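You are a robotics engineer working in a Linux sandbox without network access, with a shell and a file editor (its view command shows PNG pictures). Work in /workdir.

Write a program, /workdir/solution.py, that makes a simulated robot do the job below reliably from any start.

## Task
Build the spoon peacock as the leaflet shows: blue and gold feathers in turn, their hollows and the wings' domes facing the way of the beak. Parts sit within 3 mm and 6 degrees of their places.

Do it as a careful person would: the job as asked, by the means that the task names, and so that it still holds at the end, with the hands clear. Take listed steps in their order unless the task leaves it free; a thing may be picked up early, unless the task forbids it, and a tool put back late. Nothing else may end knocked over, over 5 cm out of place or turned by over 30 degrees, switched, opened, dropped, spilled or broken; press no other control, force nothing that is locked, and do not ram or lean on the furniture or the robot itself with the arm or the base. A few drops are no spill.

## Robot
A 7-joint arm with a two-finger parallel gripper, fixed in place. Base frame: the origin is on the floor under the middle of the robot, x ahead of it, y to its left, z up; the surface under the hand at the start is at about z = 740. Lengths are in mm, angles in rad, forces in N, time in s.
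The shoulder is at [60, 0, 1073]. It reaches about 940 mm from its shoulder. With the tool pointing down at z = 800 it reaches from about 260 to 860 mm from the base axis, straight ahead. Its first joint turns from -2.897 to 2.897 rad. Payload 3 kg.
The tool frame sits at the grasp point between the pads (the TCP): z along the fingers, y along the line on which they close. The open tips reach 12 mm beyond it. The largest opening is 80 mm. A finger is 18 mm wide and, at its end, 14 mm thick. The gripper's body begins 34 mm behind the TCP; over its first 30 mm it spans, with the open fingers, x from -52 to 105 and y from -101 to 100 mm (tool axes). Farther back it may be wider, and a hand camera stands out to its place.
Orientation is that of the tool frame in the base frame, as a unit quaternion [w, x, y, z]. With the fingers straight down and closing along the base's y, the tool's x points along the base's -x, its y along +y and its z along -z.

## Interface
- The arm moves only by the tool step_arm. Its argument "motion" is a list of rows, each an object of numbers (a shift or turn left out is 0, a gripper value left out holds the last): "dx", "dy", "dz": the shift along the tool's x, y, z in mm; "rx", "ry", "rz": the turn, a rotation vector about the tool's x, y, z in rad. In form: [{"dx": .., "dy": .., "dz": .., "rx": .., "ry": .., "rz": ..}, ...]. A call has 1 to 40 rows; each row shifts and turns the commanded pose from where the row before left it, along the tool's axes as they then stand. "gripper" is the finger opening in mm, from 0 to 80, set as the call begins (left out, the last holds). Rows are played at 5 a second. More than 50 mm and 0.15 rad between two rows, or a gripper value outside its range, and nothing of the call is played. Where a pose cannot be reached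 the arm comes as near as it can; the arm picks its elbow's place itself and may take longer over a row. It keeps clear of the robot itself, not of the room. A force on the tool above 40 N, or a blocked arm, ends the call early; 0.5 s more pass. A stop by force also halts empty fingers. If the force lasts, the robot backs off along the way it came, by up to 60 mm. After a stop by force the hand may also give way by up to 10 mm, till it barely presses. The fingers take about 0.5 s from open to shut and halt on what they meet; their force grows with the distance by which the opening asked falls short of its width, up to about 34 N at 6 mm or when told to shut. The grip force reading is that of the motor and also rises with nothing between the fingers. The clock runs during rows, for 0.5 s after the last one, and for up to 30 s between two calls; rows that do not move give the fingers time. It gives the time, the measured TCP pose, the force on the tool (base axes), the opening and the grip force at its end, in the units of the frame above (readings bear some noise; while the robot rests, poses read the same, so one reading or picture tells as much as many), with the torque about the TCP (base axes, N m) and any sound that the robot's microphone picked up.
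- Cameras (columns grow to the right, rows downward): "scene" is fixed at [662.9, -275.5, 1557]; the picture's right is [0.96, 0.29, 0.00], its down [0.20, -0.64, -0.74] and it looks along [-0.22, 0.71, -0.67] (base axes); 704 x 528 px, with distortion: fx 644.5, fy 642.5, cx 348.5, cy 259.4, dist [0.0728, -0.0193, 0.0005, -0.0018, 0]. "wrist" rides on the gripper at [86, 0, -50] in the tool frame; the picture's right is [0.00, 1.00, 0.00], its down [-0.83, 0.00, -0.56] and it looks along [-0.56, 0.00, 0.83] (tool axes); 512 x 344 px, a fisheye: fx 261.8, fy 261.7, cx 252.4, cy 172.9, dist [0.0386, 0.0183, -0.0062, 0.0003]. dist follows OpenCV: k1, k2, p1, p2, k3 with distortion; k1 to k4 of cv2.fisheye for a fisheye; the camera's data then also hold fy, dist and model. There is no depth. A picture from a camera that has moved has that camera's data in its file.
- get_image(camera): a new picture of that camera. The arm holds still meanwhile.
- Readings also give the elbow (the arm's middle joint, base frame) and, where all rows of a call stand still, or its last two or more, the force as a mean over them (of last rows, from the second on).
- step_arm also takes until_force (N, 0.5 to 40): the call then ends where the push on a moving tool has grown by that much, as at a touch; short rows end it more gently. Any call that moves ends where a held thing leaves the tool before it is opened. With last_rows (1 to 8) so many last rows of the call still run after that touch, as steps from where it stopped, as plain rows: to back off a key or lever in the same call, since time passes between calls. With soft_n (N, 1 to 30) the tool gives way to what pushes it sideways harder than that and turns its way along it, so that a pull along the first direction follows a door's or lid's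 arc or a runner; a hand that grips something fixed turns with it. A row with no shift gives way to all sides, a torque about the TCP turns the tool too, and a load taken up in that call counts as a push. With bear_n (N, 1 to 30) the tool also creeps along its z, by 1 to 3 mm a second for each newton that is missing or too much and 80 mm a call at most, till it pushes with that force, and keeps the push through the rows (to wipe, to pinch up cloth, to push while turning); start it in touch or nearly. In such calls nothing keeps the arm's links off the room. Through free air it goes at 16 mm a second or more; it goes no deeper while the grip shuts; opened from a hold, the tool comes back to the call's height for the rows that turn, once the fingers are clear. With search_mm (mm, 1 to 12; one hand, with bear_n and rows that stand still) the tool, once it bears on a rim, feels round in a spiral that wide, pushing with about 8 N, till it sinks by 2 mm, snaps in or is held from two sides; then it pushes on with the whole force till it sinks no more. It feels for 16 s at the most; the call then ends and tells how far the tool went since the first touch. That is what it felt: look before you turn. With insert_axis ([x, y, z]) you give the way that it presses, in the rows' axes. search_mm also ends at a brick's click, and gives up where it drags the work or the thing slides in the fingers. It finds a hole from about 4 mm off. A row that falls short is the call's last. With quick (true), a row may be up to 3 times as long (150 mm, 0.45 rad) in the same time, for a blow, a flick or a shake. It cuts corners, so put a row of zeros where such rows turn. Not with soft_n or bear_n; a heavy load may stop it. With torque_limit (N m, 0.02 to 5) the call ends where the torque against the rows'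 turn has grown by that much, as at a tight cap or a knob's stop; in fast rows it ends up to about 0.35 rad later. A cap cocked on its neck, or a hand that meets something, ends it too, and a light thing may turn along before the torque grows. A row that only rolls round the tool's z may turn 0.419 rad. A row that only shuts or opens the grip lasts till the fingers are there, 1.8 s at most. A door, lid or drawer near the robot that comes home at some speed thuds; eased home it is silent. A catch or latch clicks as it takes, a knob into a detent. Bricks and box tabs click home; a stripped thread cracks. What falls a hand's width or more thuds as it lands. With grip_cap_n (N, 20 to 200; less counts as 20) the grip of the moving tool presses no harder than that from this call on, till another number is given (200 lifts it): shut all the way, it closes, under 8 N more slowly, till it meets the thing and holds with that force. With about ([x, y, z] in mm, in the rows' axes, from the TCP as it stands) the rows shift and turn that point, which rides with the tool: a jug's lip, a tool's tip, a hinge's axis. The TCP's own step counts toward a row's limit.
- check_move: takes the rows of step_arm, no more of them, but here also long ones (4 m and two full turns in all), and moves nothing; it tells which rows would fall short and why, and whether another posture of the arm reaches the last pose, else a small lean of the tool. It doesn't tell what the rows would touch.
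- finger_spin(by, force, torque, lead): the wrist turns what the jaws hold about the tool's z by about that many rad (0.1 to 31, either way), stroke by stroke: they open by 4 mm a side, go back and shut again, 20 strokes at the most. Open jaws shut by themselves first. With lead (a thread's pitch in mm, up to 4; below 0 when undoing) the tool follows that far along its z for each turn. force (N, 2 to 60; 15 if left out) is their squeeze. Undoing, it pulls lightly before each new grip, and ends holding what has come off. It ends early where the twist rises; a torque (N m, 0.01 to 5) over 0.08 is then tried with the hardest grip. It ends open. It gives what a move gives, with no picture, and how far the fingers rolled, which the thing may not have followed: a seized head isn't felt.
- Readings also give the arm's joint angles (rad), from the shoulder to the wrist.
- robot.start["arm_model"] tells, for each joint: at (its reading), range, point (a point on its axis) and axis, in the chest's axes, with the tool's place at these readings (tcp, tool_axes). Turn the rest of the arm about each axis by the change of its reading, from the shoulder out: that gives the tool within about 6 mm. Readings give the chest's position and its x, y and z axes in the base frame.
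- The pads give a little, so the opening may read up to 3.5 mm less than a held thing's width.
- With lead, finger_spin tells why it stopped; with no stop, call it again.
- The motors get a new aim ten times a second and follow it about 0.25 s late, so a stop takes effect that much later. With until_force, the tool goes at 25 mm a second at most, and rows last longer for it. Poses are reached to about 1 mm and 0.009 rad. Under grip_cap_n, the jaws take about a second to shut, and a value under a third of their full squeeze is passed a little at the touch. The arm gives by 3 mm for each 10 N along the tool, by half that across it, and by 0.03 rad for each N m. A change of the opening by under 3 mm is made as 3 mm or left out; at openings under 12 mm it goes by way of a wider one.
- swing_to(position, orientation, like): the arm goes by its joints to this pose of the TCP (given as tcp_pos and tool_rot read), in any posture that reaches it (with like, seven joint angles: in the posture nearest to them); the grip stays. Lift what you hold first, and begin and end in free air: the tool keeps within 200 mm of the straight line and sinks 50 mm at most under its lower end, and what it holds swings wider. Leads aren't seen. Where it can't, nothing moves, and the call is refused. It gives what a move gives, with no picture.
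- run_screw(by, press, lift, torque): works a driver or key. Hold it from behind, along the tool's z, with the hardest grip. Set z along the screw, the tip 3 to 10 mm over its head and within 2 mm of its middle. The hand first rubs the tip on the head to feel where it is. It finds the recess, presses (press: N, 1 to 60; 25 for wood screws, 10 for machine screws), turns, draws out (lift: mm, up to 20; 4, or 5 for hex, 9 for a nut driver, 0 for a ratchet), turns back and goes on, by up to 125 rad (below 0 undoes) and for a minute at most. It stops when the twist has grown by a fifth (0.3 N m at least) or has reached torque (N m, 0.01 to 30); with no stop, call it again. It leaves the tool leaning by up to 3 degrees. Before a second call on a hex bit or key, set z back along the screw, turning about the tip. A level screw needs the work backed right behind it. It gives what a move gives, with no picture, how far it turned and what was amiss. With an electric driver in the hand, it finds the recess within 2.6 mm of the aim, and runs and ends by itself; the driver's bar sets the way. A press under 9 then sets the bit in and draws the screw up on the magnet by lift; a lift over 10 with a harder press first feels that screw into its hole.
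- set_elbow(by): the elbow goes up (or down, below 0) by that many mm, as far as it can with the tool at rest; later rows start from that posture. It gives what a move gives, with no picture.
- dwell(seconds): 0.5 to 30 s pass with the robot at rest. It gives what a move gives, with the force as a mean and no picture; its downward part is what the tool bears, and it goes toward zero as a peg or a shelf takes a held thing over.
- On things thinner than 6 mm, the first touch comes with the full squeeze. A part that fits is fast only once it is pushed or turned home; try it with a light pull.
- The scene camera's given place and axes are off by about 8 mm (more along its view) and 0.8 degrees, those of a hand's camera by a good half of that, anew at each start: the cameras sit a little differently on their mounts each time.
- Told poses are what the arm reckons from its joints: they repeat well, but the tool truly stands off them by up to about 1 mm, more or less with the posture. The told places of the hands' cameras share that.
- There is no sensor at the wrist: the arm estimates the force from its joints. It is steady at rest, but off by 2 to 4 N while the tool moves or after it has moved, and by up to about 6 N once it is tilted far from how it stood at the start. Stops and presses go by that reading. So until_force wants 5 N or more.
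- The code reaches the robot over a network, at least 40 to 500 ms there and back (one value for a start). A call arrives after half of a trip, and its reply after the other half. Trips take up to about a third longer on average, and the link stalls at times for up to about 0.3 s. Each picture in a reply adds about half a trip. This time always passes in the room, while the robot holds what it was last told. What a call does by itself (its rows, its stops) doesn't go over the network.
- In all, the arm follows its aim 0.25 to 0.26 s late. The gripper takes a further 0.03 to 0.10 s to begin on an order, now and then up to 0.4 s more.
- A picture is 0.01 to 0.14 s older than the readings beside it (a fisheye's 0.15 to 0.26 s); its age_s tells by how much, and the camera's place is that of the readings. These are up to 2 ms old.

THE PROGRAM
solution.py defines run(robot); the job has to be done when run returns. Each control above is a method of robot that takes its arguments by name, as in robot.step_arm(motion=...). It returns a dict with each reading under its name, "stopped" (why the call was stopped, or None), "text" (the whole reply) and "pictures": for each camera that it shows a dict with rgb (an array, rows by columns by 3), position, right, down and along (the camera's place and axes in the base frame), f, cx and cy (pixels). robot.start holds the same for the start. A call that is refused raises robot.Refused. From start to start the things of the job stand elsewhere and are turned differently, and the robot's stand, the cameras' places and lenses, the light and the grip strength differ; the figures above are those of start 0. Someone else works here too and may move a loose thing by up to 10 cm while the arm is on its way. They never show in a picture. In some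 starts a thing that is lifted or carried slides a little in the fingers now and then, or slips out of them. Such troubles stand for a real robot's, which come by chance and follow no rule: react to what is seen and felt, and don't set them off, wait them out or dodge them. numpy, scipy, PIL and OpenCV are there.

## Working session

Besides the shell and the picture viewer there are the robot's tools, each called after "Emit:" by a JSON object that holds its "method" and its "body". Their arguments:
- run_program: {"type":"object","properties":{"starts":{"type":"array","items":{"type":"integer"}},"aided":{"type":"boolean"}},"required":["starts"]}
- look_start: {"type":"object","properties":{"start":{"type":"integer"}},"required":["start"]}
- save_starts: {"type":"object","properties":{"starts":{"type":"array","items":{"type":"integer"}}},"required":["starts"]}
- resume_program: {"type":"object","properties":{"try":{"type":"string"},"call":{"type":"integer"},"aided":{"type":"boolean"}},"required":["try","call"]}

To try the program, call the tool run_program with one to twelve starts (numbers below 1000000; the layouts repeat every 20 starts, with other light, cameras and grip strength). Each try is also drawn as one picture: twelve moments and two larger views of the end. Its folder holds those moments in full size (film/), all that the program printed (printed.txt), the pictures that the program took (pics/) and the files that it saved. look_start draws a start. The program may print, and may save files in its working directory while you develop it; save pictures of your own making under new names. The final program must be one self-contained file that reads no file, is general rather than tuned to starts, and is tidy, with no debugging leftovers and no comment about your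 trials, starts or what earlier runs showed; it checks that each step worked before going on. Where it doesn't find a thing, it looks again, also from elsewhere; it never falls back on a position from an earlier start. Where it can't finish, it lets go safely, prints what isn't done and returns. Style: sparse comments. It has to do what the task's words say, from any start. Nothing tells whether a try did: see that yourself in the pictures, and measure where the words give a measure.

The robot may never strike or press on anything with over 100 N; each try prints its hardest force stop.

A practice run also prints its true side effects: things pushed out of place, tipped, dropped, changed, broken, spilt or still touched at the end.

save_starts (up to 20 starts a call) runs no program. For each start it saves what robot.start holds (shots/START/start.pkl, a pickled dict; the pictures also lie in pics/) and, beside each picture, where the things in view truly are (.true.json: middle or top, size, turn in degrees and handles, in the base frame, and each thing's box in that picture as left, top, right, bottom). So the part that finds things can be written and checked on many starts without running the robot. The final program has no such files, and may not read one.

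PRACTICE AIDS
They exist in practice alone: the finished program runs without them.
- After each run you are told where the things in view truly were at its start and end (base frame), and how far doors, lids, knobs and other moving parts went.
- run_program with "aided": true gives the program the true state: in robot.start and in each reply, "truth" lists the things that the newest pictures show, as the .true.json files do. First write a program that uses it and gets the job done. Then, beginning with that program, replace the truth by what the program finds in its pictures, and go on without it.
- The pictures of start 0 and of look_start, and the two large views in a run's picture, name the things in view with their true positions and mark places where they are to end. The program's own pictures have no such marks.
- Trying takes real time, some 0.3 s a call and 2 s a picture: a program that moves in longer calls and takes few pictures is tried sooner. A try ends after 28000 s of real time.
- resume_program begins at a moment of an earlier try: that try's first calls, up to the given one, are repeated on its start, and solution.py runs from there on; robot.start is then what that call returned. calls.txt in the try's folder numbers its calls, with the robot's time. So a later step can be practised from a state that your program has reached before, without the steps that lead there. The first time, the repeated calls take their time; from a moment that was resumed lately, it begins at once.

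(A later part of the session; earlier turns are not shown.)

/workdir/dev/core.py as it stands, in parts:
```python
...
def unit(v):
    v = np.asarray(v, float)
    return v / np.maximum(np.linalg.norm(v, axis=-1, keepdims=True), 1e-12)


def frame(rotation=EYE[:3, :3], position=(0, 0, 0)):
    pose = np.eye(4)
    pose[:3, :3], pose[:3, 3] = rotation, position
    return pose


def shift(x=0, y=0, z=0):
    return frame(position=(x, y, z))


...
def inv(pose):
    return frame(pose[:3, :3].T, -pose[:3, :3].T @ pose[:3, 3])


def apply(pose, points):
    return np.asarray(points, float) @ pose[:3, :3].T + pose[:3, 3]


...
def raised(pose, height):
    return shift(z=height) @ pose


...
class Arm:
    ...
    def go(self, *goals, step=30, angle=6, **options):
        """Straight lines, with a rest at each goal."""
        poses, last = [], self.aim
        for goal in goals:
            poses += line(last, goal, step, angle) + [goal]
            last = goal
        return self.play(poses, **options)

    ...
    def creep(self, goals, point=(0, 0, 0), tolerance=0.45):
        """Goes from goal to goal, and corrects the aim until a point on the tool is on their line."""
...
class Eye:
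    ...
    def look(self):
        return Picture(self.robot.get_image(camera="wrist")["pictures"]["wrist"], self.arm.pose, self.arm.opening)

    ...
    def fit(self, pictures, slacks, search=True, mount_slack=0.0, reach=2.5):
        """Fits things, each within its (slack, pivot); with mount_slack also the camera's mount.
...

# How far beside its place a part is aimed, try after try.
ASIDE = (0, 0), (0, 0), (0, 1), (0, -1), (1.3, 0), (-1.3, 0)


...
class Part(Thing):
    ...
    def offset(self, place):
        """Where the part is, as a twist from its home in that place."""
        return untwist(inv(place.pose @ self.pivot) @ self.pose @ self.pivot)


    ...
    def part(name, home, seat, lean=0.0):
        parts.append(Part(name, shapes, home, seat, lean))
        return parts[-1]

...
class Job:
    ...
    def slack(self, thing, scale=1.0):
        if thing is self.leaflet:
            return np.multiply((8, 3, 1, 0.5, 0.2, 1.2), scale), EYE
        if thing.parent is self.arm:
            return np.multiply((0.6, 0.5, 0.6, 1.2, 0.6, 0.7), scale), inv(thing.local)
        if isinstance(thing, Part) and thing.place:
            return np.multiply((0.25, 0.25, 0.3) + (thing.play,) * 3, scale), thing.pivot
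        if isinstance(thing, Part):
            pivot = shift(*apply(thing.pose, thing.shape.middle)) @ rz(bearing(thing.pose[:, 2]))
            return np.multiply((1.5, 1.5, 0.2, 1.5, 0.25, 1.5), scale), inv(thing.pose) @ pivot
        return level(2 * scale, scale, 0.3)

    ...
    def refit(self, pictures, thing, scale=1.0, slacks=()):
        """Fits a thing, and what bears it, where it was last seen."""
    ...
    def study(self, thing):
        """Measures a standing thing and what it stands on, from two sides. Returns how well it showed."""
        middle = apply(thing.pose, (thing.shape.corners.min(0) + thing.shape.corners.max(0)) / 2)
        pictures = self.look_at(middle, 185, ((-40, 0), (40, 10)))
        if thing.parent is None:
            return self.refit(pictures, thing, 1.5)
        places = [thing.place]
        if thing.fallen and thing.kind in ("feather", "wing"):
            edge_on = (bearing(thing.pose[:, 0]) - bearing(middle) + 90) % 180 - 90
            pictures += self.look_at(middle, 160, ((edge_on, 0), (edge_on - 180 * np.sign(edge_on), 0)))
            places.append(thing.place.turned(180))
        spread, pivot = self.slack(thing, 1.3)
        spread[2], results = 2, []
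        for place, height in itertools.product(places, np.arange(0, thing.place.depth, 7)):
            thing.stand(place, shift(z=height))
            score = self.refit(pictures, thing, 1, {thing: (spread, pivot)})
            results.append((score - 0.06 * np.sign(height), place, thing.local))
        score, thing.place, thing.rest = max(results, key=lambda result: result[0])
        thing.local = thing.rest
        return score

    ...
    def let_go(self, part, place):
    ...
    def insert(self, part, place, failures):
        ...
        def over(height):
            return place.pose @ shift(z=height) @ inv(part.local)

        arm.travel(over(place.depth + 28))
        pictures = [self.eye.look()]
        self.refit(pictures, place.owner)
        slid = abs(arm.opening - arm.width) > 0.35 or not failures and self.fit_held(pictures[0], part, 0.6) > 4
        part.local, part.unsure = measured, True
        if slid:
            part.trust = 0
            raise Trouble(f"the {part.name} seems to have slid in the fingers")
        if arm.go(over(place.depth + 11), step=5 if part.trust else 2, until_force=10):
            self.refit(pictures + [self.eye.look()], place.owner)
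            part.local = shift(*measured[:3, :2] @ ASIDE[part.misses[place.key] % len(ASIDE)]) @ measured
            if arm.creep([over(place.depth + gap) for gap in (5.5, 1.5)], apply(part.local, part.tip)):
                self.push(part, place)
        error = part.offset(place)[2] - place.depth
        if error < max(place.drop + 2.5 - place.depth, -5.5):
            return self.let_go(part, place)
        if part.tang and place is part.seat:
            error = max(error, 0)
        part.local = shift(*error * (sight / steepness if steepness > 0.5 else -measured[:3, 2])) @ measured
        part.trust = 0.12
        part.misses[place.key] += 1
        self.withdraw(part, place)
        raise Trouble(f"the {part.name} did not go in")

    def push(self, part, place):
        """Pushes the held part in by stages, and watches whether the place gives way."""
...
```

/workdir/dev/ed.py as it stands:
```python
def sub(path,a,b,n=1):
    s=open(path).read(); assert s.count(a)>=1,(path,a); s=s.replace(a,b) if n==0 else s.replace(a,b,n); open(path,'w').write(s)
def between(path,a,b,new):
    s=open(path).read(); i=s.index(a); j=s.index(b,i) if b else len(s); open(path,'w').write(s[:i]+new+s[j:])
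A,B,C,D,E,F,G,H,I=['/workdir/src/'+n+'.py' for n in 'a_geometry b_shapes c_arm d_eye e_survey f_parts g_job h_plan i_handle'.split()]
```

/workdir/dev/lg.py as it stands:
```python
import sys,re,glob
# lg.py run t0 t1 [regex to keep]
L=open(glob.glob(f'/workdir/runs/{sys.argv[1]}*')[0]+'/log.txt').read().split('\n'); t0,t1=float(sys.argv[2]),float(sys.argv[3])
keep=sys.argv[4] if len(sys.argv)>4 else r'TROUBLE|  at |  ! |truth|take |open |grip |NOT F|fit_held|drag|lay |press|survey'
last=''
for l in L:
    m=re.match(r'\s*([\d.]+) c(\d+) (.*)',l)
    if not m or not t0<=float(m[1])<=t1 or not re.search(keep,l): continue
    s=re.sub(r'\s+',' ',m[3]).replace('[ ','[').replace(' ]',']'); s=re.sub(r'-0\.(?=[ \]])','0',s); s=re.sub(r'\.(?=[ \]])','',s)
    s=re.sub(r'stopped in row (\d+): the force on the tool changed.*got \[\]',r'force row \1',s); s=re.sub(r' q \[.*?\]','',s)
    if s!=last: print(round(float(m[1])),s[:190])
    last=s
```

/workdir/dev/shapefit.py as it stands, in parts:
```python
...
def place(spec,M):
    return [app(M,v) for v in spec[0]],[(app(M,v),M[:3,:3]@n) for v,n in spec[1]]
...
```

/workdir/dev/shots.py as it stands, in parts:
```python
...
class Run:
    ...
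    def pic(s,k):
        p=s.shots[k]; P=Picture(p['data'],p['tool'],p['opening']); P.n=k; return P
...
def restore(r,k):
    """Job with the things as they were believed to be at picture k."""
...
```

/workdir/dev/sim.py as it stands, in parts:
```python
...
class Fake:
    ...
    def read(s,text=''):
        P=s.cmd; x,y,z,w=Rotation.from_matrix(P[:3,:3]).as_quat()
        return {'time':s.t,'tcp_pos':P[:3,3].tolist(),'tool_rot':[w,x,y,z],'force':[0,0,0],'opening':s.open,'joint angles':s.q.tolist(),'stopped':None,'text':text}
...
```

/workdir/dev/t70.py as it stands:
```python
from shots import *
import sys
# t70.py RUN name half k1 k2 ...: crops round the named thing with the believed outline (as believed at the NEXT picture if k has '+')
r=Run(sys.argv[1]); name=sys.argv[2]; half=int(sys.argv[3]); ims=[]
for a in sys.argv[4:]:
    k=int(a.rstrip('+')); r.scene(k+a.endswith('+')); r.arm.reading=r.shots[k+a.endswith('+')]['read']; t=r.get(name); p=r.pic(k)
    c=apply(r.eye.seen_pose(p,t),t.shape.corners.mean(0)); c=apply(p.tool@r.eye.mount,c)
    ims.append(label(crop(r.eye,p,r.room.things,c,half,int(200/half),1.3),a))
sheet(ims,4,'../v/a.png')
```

View /workdir/v/a.png

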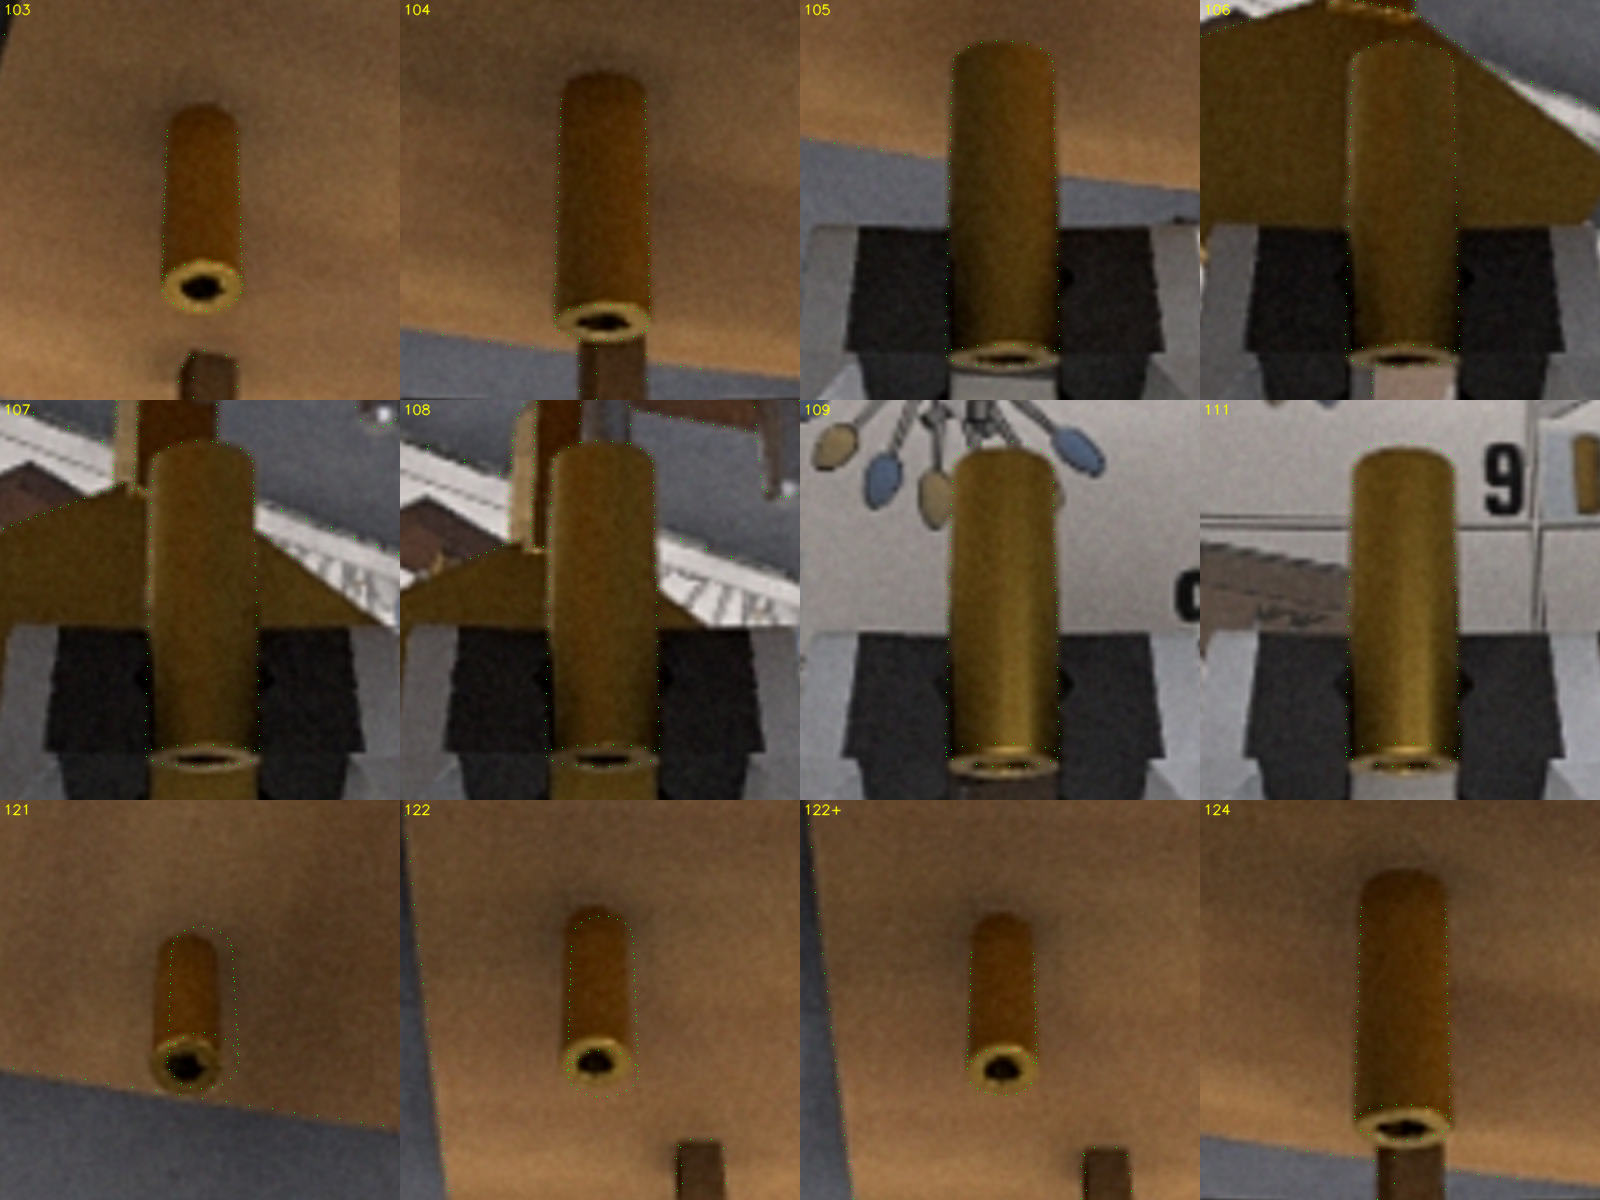

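```bash
cd /workdir/dev; cat > t71.py <<'E'
from shots import *
import re,sys
np.set_printoptions(precision=1,suppress=True,linewidth=200)
rows=[]
for d in sorted(glob.glob('/workdir/runs/03[01]_start*'))[int(sys.argv[1])::2]:
    L=open(d+'/log.txt').read(); r=Run(d.split('/')[-1])
    for m in list(re.finditer(r'fit \[(\d+), (\d+)\] block [^\n]*tube[^\n]*\n(.*?)(study tube|TROUBLE[^\n]*)',L,re.S))[:2]:
        a,b=int(m[1]),int(m[2]); out=[]
        for slack in (None,(1.5,1.5,0.1,.1,.1,.1),(1.5,1.5,0.5,.1,.1,.1)):
            j=restore(r,a); t=min([p for p in j.parts if p.kind=='tube'],key=lambda p:np.linalg.norm((p.pose-r.shots[b]['tool'])[:3,3]))
            if t.place is None: break
            P=[r.pic(a),r.pic(b)]
            for n in (1,2):
                t.local=t.rest; j.eye.fit(P[:n],{j.block:j.slack(j.block),t:j.slack(t) if slack is None else (slack,t.pivot)})
            c=apply(t.pose,(0,0,17)); T=min([x for x in r.shots[b]['truth'] if 'tube' in x['name']],key=lambda x:np.linalg.norm(c-x['centre']))
            tool=r.shots[b]['tool']; R=frame(tool[:3,:3]); y=unit(tool[:3,0]*(1,1,0)); ax=np.array([np.cross(y,(0,0,1)),y,(0,0,1)])
            out.append(ax@(T['centre']-c))
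        if len(out)==3: print(d[-3:],a,*out,'MISS' if 'not go in' in m[4] else ''); rows.append(out)
rows=np.array(rows); np.set_printoptions(precision=2); print(rows.mean(0),rows.std(0))
E
export OMP_NUM_THREADS=1; (python t71.py 0 > a.txt & python t71.py 1 > b.txt; wait); cat a.txt b.txt; cd ..; for s in 112 120 119 122; do echo == $s; python dev/lg.py 031_start$s 400 900 'tube|  at |force row|truth|TROUBLE' | grep -B3 -A12 "TROUBLE.*not go" | cut -c1-150 | head -24; done
```

```text
100 94 [ 1.4  0.1 -0.5] [ 1.4  0.3 -0.4] [ 1.4  0.4 -0.4] 
100 103 [ 1.2  0.4 -0.4] [ 1.2  0.6 -0.2] [ 1.2  0.6 -0.2] 
102 99 [-0.9  0.1  0. ] [-0.9  0.3  0.2] [-0.9  0.3  0.2] 
102 108 [-1.5  0.8  0. ] [-1.5  1.   0.2] [-1.5  0.8  0.1] 
104 102 [-0.8 -0.3  0. ] [-0.8 -0.1  0.1] [-0.8  0.   0.2] 
104 111 [ 0.3 -0.6 -0.4] [ 0.2 -0.2 -0.1] [ 0.2 -0.5 -0.3] 
108 105 [ 1.6  0.5 -0.6] [ 1.6  0.8 -0.4] [ 1.6  0.7 -0.5] 
108 114 [ 1.9  0.3 -0.3] [ 1.9  0.3 -0.2] [ 1.9  0.  -0.5] 
110 94 [ 0.3 -0.5 -0.5] [ 0.3 -0.5 -0.5] [ 0.3 -0.5 -0.4] 
110 103 [ 0.2  0.3 -0.6] [ 0.2  0.4 -0.5] [ 0.2  0.  -0.7] 
112 99 [ 0.2  0.3 -0.7] [ 0.2  0.5 -0.5] [ 0.2  0.6 -0.5] 
112 108 [-0.6  0.3 -0.5] [-0.6  0.5 -0.3] [-0.5  0.4 -0.2] MISS
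114 114 [-0.7  0.5 -0.6] [-0.7  0.6 -0.6] [-0.7  0.6 -0.7] 
114 123 [-0.4  0.1 -1. ] [-0.4  0.4 -0.9] [-0.4  0.4 -0.8] 
116 104 [-0.9  0.2 -0.4] [-0.9  0.2 -0.4] [-0.9  0.  -0.4] 
116 113 [-0.7 -0.2 -0.1] [-0.7 -0.   0.1] [-0.7 -0.1 -0. ] 
118 94 [-0.2 -0.3 -0.5] [-0.2 -0.1 -0.4] [-0.2 -0.1 -0.4] 
118 103 [ 0.2  0.9 -0.5] [ 0.2  0.8 -0.4] [ 0.3  0.9 -0.4] 
120 94 [-0.5 -0.6 -0.2] [-0.6 -0.5 -0.1] [-0.6 -0.6 -0.2] MISS
120 109 [-0.4 -0.2 -0.1] [-0.4 -0.1  0.1] [-0.5 -0.2 -0. ] 
122 94 [0.4 0.6 0.5] [ 0.3 -0.6  0. ] [ 0.3 -0.   0.4] 
122 103 [-0.5  1.6  1.2] [-0.5  1.5  1.2] [-0.5  1.5  1.2] 
[[-0.02  0.19 -0.27]
 [-0.02  0.28 -0.19]
 [-0.02  0.24 -0.21]] [[0.87 0.51 0.45]
 [0.88 0.51 0.41]
 [0.88 0.5  0.43]]
101 94 [ 0.2 -0.7 -0.6] [ 0.2 -0.4 -0.5] [ 0.2 -0.6 -0.5] 
101 103 [ 0.3  0.  -0.6] [ 0.3  0.1 -0.5] [ 0.3 -0.2 -0.6] 
103 99 [ 0.6 -0.7 -0.9] [ 0.6 -0.8 -1. ] [ 0.6 -0.6 -0.8] 
103 108 [ 0.7 -0.4 -0.6] [ 0.7 -0.3 -0.5] [ 0.7 -0.3 -0.6] 
105 94 [-0.1  0.8 -0.6] [-0.2  1.  -0.4] [-0.2  0.8 -0.6] 
105 103 [ 0.4  0.1 -0.9] [ 0.4  0.  -0.7] [ 0.5 -0.2 -1. ] MISS
107 94 [-0.1 -0.9 -0.8] [-0.1 -0.9 -0.8] [-0.1 -0.7 -0.7] 
107 103 [ 0.6 -1.1 -1. ] [ 0.6 -0.8 -1. ] [ 0.6 -0.7 -0.8] 
109 92 [-0.  -0.4 -0.1] [-0.  -0.2  0.1] [-0.  -0.2  0.1] 
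109 101 [-0.6 -0.   0.1] [-0.6  0.   0.2] [-0.6 -0.   0.2] 
111 94 [-0.3  0.3  0.5] [-0.3  0.3  0.5] [-0.3  0.5  0.5] 
111 103 [-0.4  0.5 -0. ] [-0.3  0.8  0.1] [-0.4  0.7  0.1] 
113 107 [ 0.1  0.1 -0.2] [ 0.1  0.2 -0.1] [ 0.1  0.2 -0.1] 
113 116 [ 0.2 -0.5 -0.3] [ 0.2 -0.3  0. ] [ 0.2 -0.3 -0.2] 
115 99 [ 0.  -1.2  0. ] [ 0.  -1.2  0.1] [ 0.  -1.3 -0. ] 
115 108 [ 0.5 -1.1 -0.2] [ 0.5 -1.1 -0.1] [ 0.5 -1.1 -0.1] 
117 143 [-0.2 -0.1 -0.8] [-0.2  0.1 -0.7] [-0.2  0.  -0.4] 
117 152 [-0.3 -0.9 -0.9] [-0.3 -0.7 -0.8] [-0.3 -0.8 -0.7] 
119 94 [ 0.8 -1.2  0. ] [ 0.8 -1.1  0. ] [ 0.8 -1.   0.1] 
119 103 [-0.3 -0.9  0.3] [-0.2 -0.7  0.4] [-0.1 -1.1  0. ] 
121 94 [-0.3  0.3  0.1] [-0.3  0.1  0.2] [-0.3 -0.1 -0. ] 
121 103 [-0.6  1.2  0.6] [-0.6  1.1  0.6] [-0.6  0.7  0.4] MISS
123 122 [-0.4  0.2 -0.7] [-0.4  0.4 -0.5] [-0.4  0.4 -0.6] 
123 131 [ 0.1  0.5 -0.6] [ 0.2  0.8 -0.3] [ 0.2  0.7 -0.5] 
[[ 0.04 -0.25 -0.34]
 [ 0.04 -0.14 -0.23]
 [ 0.05 -0.22 -0.3 ]] [[0.4  0.66 0.46]
 [0.4  0.66 0.46]
 [0.4  0.62 0.41]]
== 112
575 insert tube 
591  at [0 0 53.3 0.1 -0.2 -0.3] F [0.7 0.4 0.6]
591 withdraw tube 
593 TROUBLE Trouble the tube did not go in ['advance', 'insert'] [459.5 -66.8 880.6]
593 inspect tube
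602  truth [83 277.7 157.4] off [0.5 -1.6 -0.3] tilt 5 vs 3.3 open 10.8 vs grip [0 0.3 1 0.2 -1.2 -0.1]
602 plan tube 
602 insert tube 
618  at [0.2 -0.5 47 -0.1 0.2 0.1] F [0.2 -0.6 -0.2]
620  at [0 -1.2 36.8 -0.1 0.2 0] F [1.1 0.3 -1.3]
624 study tube
629  [-0.1 0.1 0.4 0 0 0] truth [12.4 -15.4 45.8] off [0.5 0.4 0.4] tilt 0 vs 0.2
660  at [-0.2 0 10.5 -0.2 -0.1 0.2] F [1 0.4 0]
662  at [-0.2 0.4 0.7 -0.1 0 0.2] F [2.5 -3.2 9]
671  [-0.1 0 1.2 -0.3 -0.3 0.1] truth [0.8 -15.5 98] off [1 0.3 -0.3] tilt 0 vs 0.3
701  at [0 0.5 10.5 0 0 -0.7] F [0.2 -0.4 3.3]
== 120
461 insert tube 
475  at [0.3 0 53.2 0 0 -0.2] F [-0.3 1.3 1.5]
475 withdraw tube 
477 TROUBLE Trouble the tube did not go in ['advance', 'insert'] [356.4 433.1 878.5]
477 inspect tube
484  truth [-123.1 172 227.3] off [0 -1.3 0.3] tilt 9 vs 9.9 open 11.2 vs grip [-1.6 0 0.5 0.1 0.4 0]
484 plan tube 
484 insert tube 
495  at [0 -0.5 46.1 0.1 -0.1 0.1] F [-0.4 1.9 1.6]
497  at [0 -0.6 36.3 0.1 -0.1 0.1] F [-0.7 1.3 1.1]
501 study tube
506  [0.1 -0.1 0.3 0.2 0 0] truth [-12.2 -15.2 45.8] off [-0.3 0.9 0.5] tilt 0 vs 0.1
506 plan tube 
506 take tube 
511  fit [109] block 0.84 [0.2 -0.4 0 0 0 0.1] tube 0.63 [0 0 0 0 -0.1 0]
514  fit [109, 110] block 0.86 [0 0 0 0 0 0] tube 0.68 [0 0.1 0.1 0.1 -0.1 0]
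== 119
635 insert tube 
650  at [0.9 -0.1 54.1 0.4 0.2 0.2] F [0.4 0.5 -0.6]
650 withdraw tube 
652 TROUBLE Trouble the tube did not go in ['advance', 'insert'] [484.9 425.1 879.9]
652 inspect tube
659  truth [48.2 150 228.1] off [-0.5 -1.8 1.3] tilt 13 vs 11.8 open 11.2 vs grip [-2 0.4 2.7 0.2 2.1 0]
659 plan tube 
659 insert tube 
672  at [-0.2 0.3 52 -0.1 0 0.1] F [0 0.4 1.1]
672 withdraw tube 
674 TROUBLE Trouble the tube did not go in ['advance', 'insert'] [481.7 424 880.2]
674 inspect tube
681  truth [49.8 153.9 229] off [-0.2 -1.4 0.4] tilt 13 vs 12.9 open 11.2 vs grip [-2 0.5 2.5 0.6 3.2 -0.1]
681 plan tube 
681 insert tube 
697  at [-0.5 0.4 -1.3 -0.2 -0.1 -0.2] F [-0.3 0.8 1.5]
701 study tube
707  [-1 -0.1 -2.2 0 -0.4 0] truth [282.7 -27.8 38.6] off [-0.2 -2.3 2.1] tilt 0 vs 0.4
707 plan tube 
707 take tube 
709  fit [151] block 0.83 [0 -1.2 0.1 0 0 0.1] tube 0.51 [0.5 -0.2 0 0.2 0.3 0]
712  fit [151, 152] block 0.83 [-0.1 0.7 -0.2 0 0 0] tube 0.57 [0.7 -0.2 0.1 0.2 0.4 0]
719 insert tube 
730  at [-0.2 0 50.9 0.2 0.1 0.2] F [0.6 0.6 0.6]
== 122
585 insert tube 
597  at [0.2 -0.2 54.2 0.1 0.1 -0.1] F [-1.8 -1.1 1]
597 withdraw tube 
599 TROUBLE Trouble the tube did not go in ['advance', 'insert'] [577.3 25.3 880.5]
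599 inspect tube
608  truth [112 162.5 226.3] off [0.6 -0.9 0.6] tilt 20 vs 19.5 open 11.2 vs grip [0.6 -0.1 1.6 -0.4 0.2 0.1]
608 plan tube 
608 insert tube 
619  at [0.7 0.3 52.6 -0.3 -0.1 0.1] F [-1.3 -0.8 0.6]
619 withdraw tube 
621 TROUBLE Trouble the tube did not go in ['advance', 'insert'] [577.5 24.1 880.2]
621 inspect tube
629  truth [112.3 161.2 227.2] off [0.6 -1.7 0.5] tilt 20 vs 18.6 open 11.2 vs grip [0.5 -0.1 1.9 -0.5 -0.7 0.1]
629 plan tube 
629 insert tube 
641  at [0 -0.2 -0.5 -0.1 0.1 0.1] F [-0.8 -1.2 -0.5]
645 study tube
653  [0.2 -1.1 -1 0.7 -0.1 0] truth [264 -233.4 38.9] off [0 -1.3 0.9] tilt 0 vs 0.7
653 plan tube 
653 take tube 
655  fit [142] block 0.80 [0.1 -0.9 0 0 0 -0.1] tube 0.61 [0.1 0 0 0 0.1 0]
658  fit [142, 143] block 0.80 [0.1 0 0 0 0 0] tube 0.66 [0.1 0.1 0.2 -0.2 0 0]
665 insert tube 
676  at [0.6 1 52.1 0 0.2 0] F [-2.5 -0.7 1.5]
```

```bash
cd /workdir; PYTHONPATH=dev python - <<'E'
from ed import *
sub(G,'''        if isinstance(thing, Part) and thing.place:
            return np.multiply((0.25''','''        if isinstance(thing, Part) and thing.place and thing.place.depth < 2:
            return np.multiply((1.5, 1.5, 0.1, 0.1, 0.1, 0.1), scale), thing.pivot
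        if isinstance(thing, Part) and thing.place:
            return np.multiply((0.25''')
sub(G,"spread[2], results = 2, []","spread[2], results = min(2, thing.place.depth / 5), []")
sub(F,'''# How far beside its place a part is aimed, try after try.
ASIDE = (0, 0), (0, 0), (0, 1), (0, -1), (1.3, 0), (-1.3, 0)
''','''# How far beside its place a part is aimed, try after try. What goes over a pin feels all around in each try.
ASIDE = (0, 0), (0, 0), (0, 1), (0, -1), (1.3, 0), (-1.3, 0)
AROUND = (0, 0), (0, -1.4), (0, 1.4), (1.3, -0.7), (-1.3, -0.7), (1.3, 0.7), (-1.3, 0.7), (0, -2.8), (0, 2.8)
''')
between(I,'''        if arm.go(over(place.depth + 11), step=5''','''        if part.tang and place is part.seat:''','''        tries = AROUND if part.kind in ("tube", "body") else [ASIDE[part.misses[place.key] % len(ASIDE)]]
        if arm.go(over(place.depth + 11), step=5 if part.trust else 2, until_force=10):
            self.refit(pictures + [self.eye.look()], place.owner)
            for aside in tries:
                part.local = shift(*measured[:3, :2] @ aside) @ measured
                free = arm.creep([over(place.depth + gap) for gap in (5.5, 1.5)], apply(part.local, part.tip))
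                if free:
                    self.push(part, place)
                if part.offset(place)[2] < max(place.drop + 2.5, place.depth - 5.5):
                    return self.let_go(part, place)
                if not free or aside is tries[-1]:
                    break
                arm.go(arm.pose @ inv(part.local) @ shift(z=6) @ inv(inv(part.local)), step=3)
        error = part.offset(place)[2] - place.depth
''')
sub(I,"arm.go(arm.pose @ inv(part.local) @ shift(z=6) @ inv(inv(part.local)), step=3)","arm.go(raised(arm.pose, 6), step=3)")
E
python dev/lg.py 031_start116 690 1300 'TROUBLE|  at |  ! |truth|take |open |grip |fit_held|lay |press|survey|fit \[|lying' | cut -c1-170 | head -90
```

```text
698  fit_held 1.39
698  fit ['c'] wing 0.64 [0 -0.2 0 -0.2 0 0]
698  truth [43.5 309.5 221.4] off [1.2 0 -0.9] tilt 12 vs 11.2 open 33.9 vs grip [-0.7 0.6 1.8 -0.4 3.4 -0.6]
698  grip 5 to block [80 -70 4 0 0 0]
703  fit [148] block 0.79 [0.9 -0.7 -0.2 0 0 0]
704  fit [148, 149] block 0.73 [-0.5 0.3 -0.2 0 0 0]
707  ! force row 8 F [2.5, 1.8, -0.2] open 33.9
709  fit [150] block 0.77 [-0.5 0.5 0 0 0 0.3]
709  at [0.2 -0.9 15.8 0 -0.1 -0.3] F [0.8 3 -0.2]
711 TROUBLE Trouble the wing did not go in ['advance', 'insert'] [769.9 148.7 846]
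718  fit_held 0.59
718  fit ['c'] wing 0.67 [0 0 0 0 0 0]
718  truth [45.7 309.2 220.4] off [1.1 0 -0.2] tilt 12 vs 10.6 open 33.9 vs grip [-0.7 0.7 1.7 -0.4 4.2 -1.2]
718  grip 5 to body [16.3 12.1 50.5 0 45 0]
725  fit [154] plinth 0.65 [0.4 0.2 0.1 0 0 0.2] body 0.58 [0.2 0.2 0.3 0.9 -0.3 0.5]
727  fit [154, 155] plinth 0.62 [-0.2 -0.1 -0.1 0 0 -0.2] body 0.56 [0 0.1 0 0.6 -0.2 0.7]
734  fit [156] plinth 0.69 [-0.2 0.5 -0.1 0 0 -0.1] body 0.57 [-0.1 0.2 0 0.9 -0.2 1]
734  at [0.1 0.4 14.6 0.5 0.1 -0.4] F [-2.5 2.6 7]
736 TROUBLE Trouble the wing did not go in ['advance', 'insert'] [526 371.1 923.6]
745  fit_held 0.05
745  fit ['c'] wing 0.66 [0 0 0 0 0 0]
745  truth [44.7 310 221.5] off [1.2 0.4 -1] tilt 12 vs 10.3 open 33.9 vs grip [-0.9 0.7 1.8 -0.7 4.4 -1.5]
745  grip 5 to body [16.3 12.1 50.5 0 45 0]
752  fit [160] plinth 0.59 [-3.3 -0.1 -0.5 0 0 0.3] body 0.46 [0.1 0 -0.4 -0.3 1 0.2]
752 TROUBLE Trouble the wing seems to have slid in the fingers ['advance', 'insert'] [529.5 368.5 926.8]
761  fit_held 3.92
761  fit ['c'] wing 0.60 [0 0.1 0 0 0 0.4]
761  fit ['c'] wing 0.61 [-0.2 -2.5 -0.1 -2.3 0.2 0.1]
761  truth [49.3 309.9 222.1] off [1.6 -0.7 -0.3] tilt 11 vs 10.7 open 33.4 vs grip [-1.5 0.8 2.8 -0.8 4 -2.7]
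761  grip 5 to block [80 -70 4 0 0 0]
766  fit [164] block 0.63 [0.3 -0.6 -0.6 0 0 0]
768  fit [164, 165] block 0.59 [-0.2 0.3 -0.1 0 0 0]
774  ! stopped in row 6: the force on the tool changed by as much as was asked; the commanded pose now lies on the row's line, as far along as the tool got ['heard: thud'
776 TROUBLE Slipped the wing slipped out of the fingers ['advance', 'insert', 'push2', 'push', 'go', 'play'] [769.4 149.1 821]
783  [0 0 -0.8 1 2.4 -0.6] truth [372.1 109 26.1] off [-26.4 54.7 -21.2] tilt 90 vs 2.6
805  lying 171 [788.4 211.9 763] 1.06 [0 -1 0] truth [372.1 109 26.1] off [-0.4 -0.2 -0.4] tilt 90 vs 91.2
805  [750 183.2 762.1 -83.9 42.7 -43.1] truth [372.1 109 26.1] off [-0.4 -0.2 -0.4] tilt 90 vs 91.2
805  grip none
821  ! force row 10 F [-0.4, 0.3, 1.5] open 0.0
842  lying 174 [699.7 291.7 763.1] 1.06 [0 -1 0] truth [264.7 86.5 26] off [-0.8 0.2 -0.5] tilt 90 vs 91.8
842  [671.3 256.6 762.9 -84.7 41.7 -40.5] truth [264.7 86.5 26] off [-0.8 0.2 -0.5] tilt 90 vs 91.8
842  grip none
862  ! force row 10 F [1.5, 1.1, 1.5] open 0.0
884  lying 177 [779.4 290.3 763.4] 1.05 [0 -1 0] truth [300.5 144.5 25.9] off [0.8 0.2 -0.5] tilt 90 vs 91.1
884  [738.3 262.1 762.4 -84.9 40.3 -42.5] truth [300.5 144.5 25.9] off [0.8 0.2 -0.5] tilt 90 vs 91.1
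884  grip none
906  ! force row 10 F [-0.1, -0.1, 1.1] open 0.0
928  lying 180 [707.6 287.5 763.5] 1.08 [0 -1 0] truth [266.2 90.4 26] off [-0.1 -0.2 0.3] tilt 90 vs 91.4
928  [674.6 257.2 762.3 -84.6 40.8 -40.1] truth [266.2 90.4 26] off [-0.1 -0.2 0.3] tilt 90 vs 91.4
928  grip none
946  ! force row 9 F [-0.1, 0.0, 1.0] open 0.0
964  lying 183 [775.6 259.9 763.1] 1.0 [0 -1 0] truth [321.7 126 26] off [-0.3 0.9 0] tilt 90 vs 91.2
964  [735.3 233.1 763.2 -83.8 42.2 -40.8] truth [321.7 126 26] off [-0.3 0.9 0] tilt 90 vs 91.2
964  grip none
988  ! force row 11 F [0.1, 0.9, 0.1] open 0.0
1011  lying 186 [802.8 199.5 764.2] 1.02 [0 -1 0] truth [384.7 114.8 26.1] off [0.1 -0.4 -0.7] tilt 90 vs 90.5
1011  [762.2 176.5 761.5 -83 42.7 -42] truth [384.7 114.8 26.1] off [0.1 -0.4 -0.7] tilt 90 vs 90.5
1011  grip none
1031  ! force row 9 F [0.4, -0.1, 0.6] open 0.0
1055  lying 189 [762.3 147.6 763] 0.96 [0 -1 0] truth [408.8 55.2 26.3] off [0 0 0] tilt 90 vs 91.0
1055  [726.3 122.6 762.1 -82.7 44.1 -42] truth [408.8 55.2 26.3] off [0 0 0] tilt 90 vs 91.0
1055  grip none
1073  ! force row 9 F [0.7, 0.0, 0.5] open 0.0
1092  lying 192 [795.8 165.1 763.3] 0.95 [0 -1 0] truth [413.7 84.7 26.2] off [0.3 -0.4 0] tilt 90 vs 90.5
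1092  [753.5 135.4 761.4 -83.4 42.1 -43.2] truth [413.7 84.7 26.2] off [0.3 -0.4 0] tilt 90 vs 90.5
1092  grip none
1111  ! force row 9 F [0.4, -0.6, 0.5] open 0.0
1130  lying 195 [768.8 140.6 763] 0.95 [0 -1 0] truth [417.9 52.5 25.3] off [-0.6 0.6 -0.4] tilt 90 vs 91.1
1130  [730 113.3 761.9 -82.2 45 -40.7] truth [417.9 52.5 25.3] off [-0.6 0.6 -0.4] tilt 90 vs 91.1
1130  grip none
1150  ! force row 10 F [0.7, 0.7, -0.3] open 0.0
1172  lying 198 [802.9 202.2 762.9] 0.92 [0 -1 0] truth [395.8 104.6 25.2] off [-0.1 0.5 -0.8] tilt 90 vs 90.5
1172  [766.7 154.6 761.3 -85.7 33.3 -30.8] truth [395.8 104.6 25.2] off [-0.1 0.5 -0.8] tilt 90 vs 90.5
1172  grip none
1192  ! force row 9 F [-0.3, 1.2, 1.2] open 0.0
1212  lying 201 [755.2 135.9 762.9] 0.62 [0 -1 0] truth [407.2 68.5 18.3] off [2 7.5 -0.1] tilt 72 vs 90.1
1227  lying 204 [774 161.8 762.9] 0.64 [0 -1 0] truth [407.2 68.5 18.3] off [2.2 7.4 -1.9] tilt 72 vs 90.1
1259  lying 210 [709.9 417.5 743] 0.55 [-0.3 -1 0] truth [253.1 38.6 46.2] off [16.5 -44.9 -71.8] tilt 3 vs 87.7
1282  lying 213 [668.3 348.8 747.5] 0.55 [0 -1 0] truth [253.1 38.6 46.2] off [30.5 -40.1 -59.2] tilt 3 vs 90.2
1298  lying 216 [671.8 221.2 763] 0.67 [0 -1 0] truth [253.1 38.6 46.2] off [-19.9 -21.5 -10.8] tilt 3 vs 90.0
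```

```bash
cd /workdir; python dev/lg.py 031_start116 630 698 'TROUBLE|  at |  ! |truth|take |open |grip |fit_held|lay |press|survey|fit \[|lying|creep' | cut -c1-170; echo; python dev/lg.py 031_start116 1298 2000 'TROUBLE|  at |  ! |truth|take |open |grip |fit_held|lay |press|survey|lying' | cut -c1-150 | head -50; cd dev; python t70.py 031_start116 wing 66 141 142 143 144 145 148 149 150 154 155 156 160
```

```text
633  fit [131] block 0.74 [0 0.1 -0.3 0.1 0 -0.1] wing 0.70 [0.1 -0.1 -0.2 -0.3 -0.1 -0.2]
635  fit [131, 132] block 0.70 [0 0.3 0.1 0 0 0] wing 0.72 [0.1 -0.1 0 0 -0.1 -0.3]
639  creep [-0.3 0.1 0.4] [0.1 0.3 0.3]
640  open 34.6 err [0 0 0.3 0 0 0] F [0 1.5 -1.4]
642  fit [133] block 0.72 [0.6 0.2 0.2 0 0 0]
648  fit [134] plinth 0.73 [-0.3 0.2 0.1 0 0 -0.2] body 0.61 [0.2 0.3 0.2 1 -0.1 0]
648  fit_held 0.58
650  fit [134, 135] plinth 0.65 [0.3 -0.1 0.1 0 0 -0.1] body 0.60 [0.3 0.3 0.3 1 -0.1 0.1]
656  creep [0.4 0 0] [0.3 -0.1 -0.4] [0.4 -0.1 -0.2] [0.4 -0.1 -0.3] [-0.2 0.4 0.5] [0.4 -0.1 -0.3]
656  ! force row 8 F [0.9, 2.0, 0.7] open 34.6
658  fit [136] plinth 0.66 [0.1 -0.4 0.1 0 0 0.2] body 0.58 [0 -0.1 0.2 0 -0.3 0.5]
658  at [-0.5 0 16.9 1.5 0.3 0] F [-1.3 1.9 -0.3]
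660 TROUBLE Trouble the wing did not go in ['advance', 'insert'] [529.9 366.5 926.5]
670  fit_held 3.17
670  fit ['c'] wing 0.67 [0 0.1 0 -0.3 0 0.2]
670  fit ['c'] wing 0.68 [0 -0.2 0 -0.2 0 0]
670  truth [-17.7 280.4 174.7] off [0.9 -0.7 -0.4] tilt 5 vs 3.9 open 33.9 vs grip [-0.1 0.5 2.5 0.4 3.7 -0.8]
670  grip 5 to body [16.3 12.1 50.5 0 45 0]
677  fit [140] plinth 0.55 [-3 0.3 -0.4 0 0 0.2] body 0.45 [0.1 0 -0.4 -0.3 1.2 0.2]
679  fit [140, 141] plinth 0.66 [2.8 -0.2 0.1 0 0 -0.4] body 0.57 [0.1 0.3 0.2 1.1 -0.1 0.6]
682  creep [0.2 -0.1 0.4] [-0.1 0 0.2]
684  fit [142] plinth 0.66 [0.2 -0.3 0.3 0 0 0.2] body 0.57 [0.1 0.2 0.2 1 -0.4 0.6]
684  at [0.2 0.4 14 0.3 0.6 -0.2] F [-0.5 3.5 4.5]
684  ! force row 4 F [2.1, 2.4, 0.2] open 33.9
685  fit [143] plinth 0.69 [-4.2 0.6 0.1 0 0 0.5] body 0.56 [0.2 0.2 0.3 0.5 -0.1 1.1]
685  at [1.8 -0.9 13.4 1.3 0.3 -0.5] F [-0.7 3.1 -0.4]
685  ! force row 3 F [2.4, 3.0, 0.7] open 33.9
687  fit [144] plinth 0.69 [0 -0.2 0.1 0 0 0] body 0.56 [0 0.1 0.1 0.1 -0.2 1.1]
687  at [1.9 -1.1 13.7 1.6 0.4 -0.3] F [-1.3 3.7 -0.2]
689 TROUBLE Trouble the wing did not go in ['advance', 'insert'] [529.1 367 924.7]
698  fit_held 1.39
698  fit ['c'] wing 0.64 [0 -0.2 0 -0.2 0 0]
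698  truth [43.5 309.5 221.4] off [1.2 0 -0.9] tilt 12 vs 11.2 open 33.9 vs grip [-0.7 0.6 1.8 -0.4 3.4 -0.6]
698  grip 5 to block [80 -70 4 0 0 0]

1314  lying 219 [665.3 238.5 761.8] 0.54 [0 -1 0] truth [253.1 38.6 46.2] off [-19.3 -20.6 -10.4] tilt 3 vs 90.0
1330  lying 222 [796.8 396.2 743] 0.47 [0 -1 0] truth [407.2 68.5 18.3] off [236.8 -11.5 -0.5] tilt 72 vs 90.1
1343  lying 225 [884.3 336.3 743] 0.52 [0 -1 0] truth [407.2 68.5 18.3] off [39.8 7.4 156.8] tilt 72 vs 89.9
1358  lying 228 [868 274.5 762.8] 0.49 [0 -1 0] truth [407.2 68.5 18.3] off [39.2 7 152.1] tilt 72 vs 89.4
1373  lying 231 [872.4 255 743] 0.47 [0 1 0.1] truth [407.2 68.5 18.3] off [30 0.1 -130.8] tilt 72 vs 86.6
1373 survey
1373  ! None ['out of reach, approached as far as the arm can: row 7 (row 7: the arm is stretched; short by 20.0 mm and 0.0 rad)'] F [-0.3, -0.9, 0.1]
1380  ! None ['out of reach, approached as far as the arm can: row 1 (row 1: the arm is stretched; short by 11.0 mm and 0.0 rad)'] F [-0.8, -0.2, 1.0]
1418  lying 241 [755.2 135.9 762.9] 0.91 [-0.1 -0.9 0.3] truth [403.5 69.8 18.4] off [-0.4 -1 -0.6] tilt 72 vs 72.7
1418  [744.9 127.5 740.7 -67.3 30.2 -31.1] truth [403.5 69.8 18.4] off [-0.4 -1 -0.6] tilt 72 vs 72.7
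1418  grip none
1434  ! force row 5 F [-0.2, 0.0, 1.1] open 0.0
1450  lying 244 [765.3 128.6 757] 0.94 [-0.1 -1 0.3] truth [409.9 61.6 16.5] off [0.3 0.1 -1.1] tilt 75 vs 75.3
1450  [741.2 117.5 741.6 -69.8 31.1 -31] truth [409.9 61.6 16.5] off [0.3 0.1 -1.1] tilt 75 vs 75.3
1450  grip none
1469  ! force row 9 F [-0.9, -1.5, 0.6] open 0.0
1490  lying 247 [772.3 116.7 755.8] 0.86 [-0.1 -1 0] truth [414.3 57.4 6.5] off [-0.2 0 0.5] tilt 90 vs 91.6
1490  [737.5 108.8 742.6 -85.2 37.5 -30.2] truth [414.3 57.4 6.5] off [-0.2 0 0.5] tilt 90 vs 91.6
1490  grip none
1504  ! force row 10 F [0.0, -0.1, 0.7] open 0.0
1523  lying 250 [707.7 173.1 743.3] 0.85 [-0.1 -1 0] truth [356.2 24.7 6.5] off [-0.5 0.2 0] tilt 90 vs 91.7
1523  [678.5 137.5 742.8 -84.4 38.8 -27.1] truth [356.2 24.7 6.5] off [-0.5 0.2 0] tilt 90 vs 91.7
1523  grip none
1540  ! force row 10 F [0.0, -1.1, 2.2] open 0.0
1558  lying 253 [734.6 148.6 743.3] 0.82 [-0.1 -1 0] truth [389.1 29.9 6.5] off [-1.2 -0.1 -0.5] tilt 90 vs 91.5
1558  [701.4 114.2 742.3 -83.6 40.2 -28.1] truth [389.1 29.9 6.5] off [-1.2 -0.1 -0.5] tilt 90 vs 91.5
1558  grip none
1568  ! stopped in row 6: the force on the tool passed its limit at 40 N (the readings are from after the stop); the commanded pose is now the measure
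1585  lying 256 [760.4 124.7 743.1] 0.84 [0 -1 0] truth [422.2 37.2 6.6] off [-0.7 0.7 0] tilt 90 vs 89.6
1585  [725.3 91.7 741.9 -84.5 35.1 -35.6] truth [422.2 37.2 6.6] off [-0.7 0.7 0] tilt 90 vs 89.6
1585  grip 5 to None [435.9 637.6 763.9 -79.7 -49.7 49.7]
1585 take wing 
1602  ! force row 7 F [-0.1, -0.3, 1.9] open 21.0
1606  open 6.7 err [-0.1 0 -0.2 0 -0.1 0] F [0.6 -0.5 1]
1607 lay wing 
1640  lying 261 [392.6 659.9 763] 0.98 [0 -1 0] truth [-220 53.1 25.6] off [0.2 -0.5 -0.2] tilt 90 vs 90.2
1640  [436.4 638.4 761.1 -80.5 -48.8 49.7] truth [-220 53.1 25.6] off [0.2 -0.5 -0.2] tilt 90 vs 90.2
1640  grip 9 to body [16.3 12.1 50.5 0 45 0]
1640 take wing 
1657  ! force row 10 F [-1.5, -0.7, 2.5] open 20.6
1662  open 6.7 err [1.3 0 -0.3 0 -0.3 0] F [-0.1 -0.4 0.2]
1678  fit_held 2.34
1678  truth [-15.1 267.9 238.2] off [-0.2 0 -0.5] tilt 18 vs 11.6 open 6.7 vs grip [0.4 -0.2 0.9 -0.9 -2.4 0.2]
1678  grip 18 to body [16.3 12.1 50.5 0 45 0]
1684  fit_held 0.11
1692  ! force row 8 F [1.7, 0.1, 1.2] open 6.7
1694  at [0.2 0.5 16.6 0.1 -0.6 -0.3] F [-0.2 1.5 1.5]
1696 TROUBLE Trouble the wing did not go in ['advance', 'insert'] [503.2 383.4 900.6]
1705  fit_held 0.29
1705  truth [-12.5 266.8 236.3] off [0.2 0.2 -0.7] tilt 18 vs 11.5 open 6.7 vs grip [0.4 0 0.9 -1.2 -2.5 0.2]
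```

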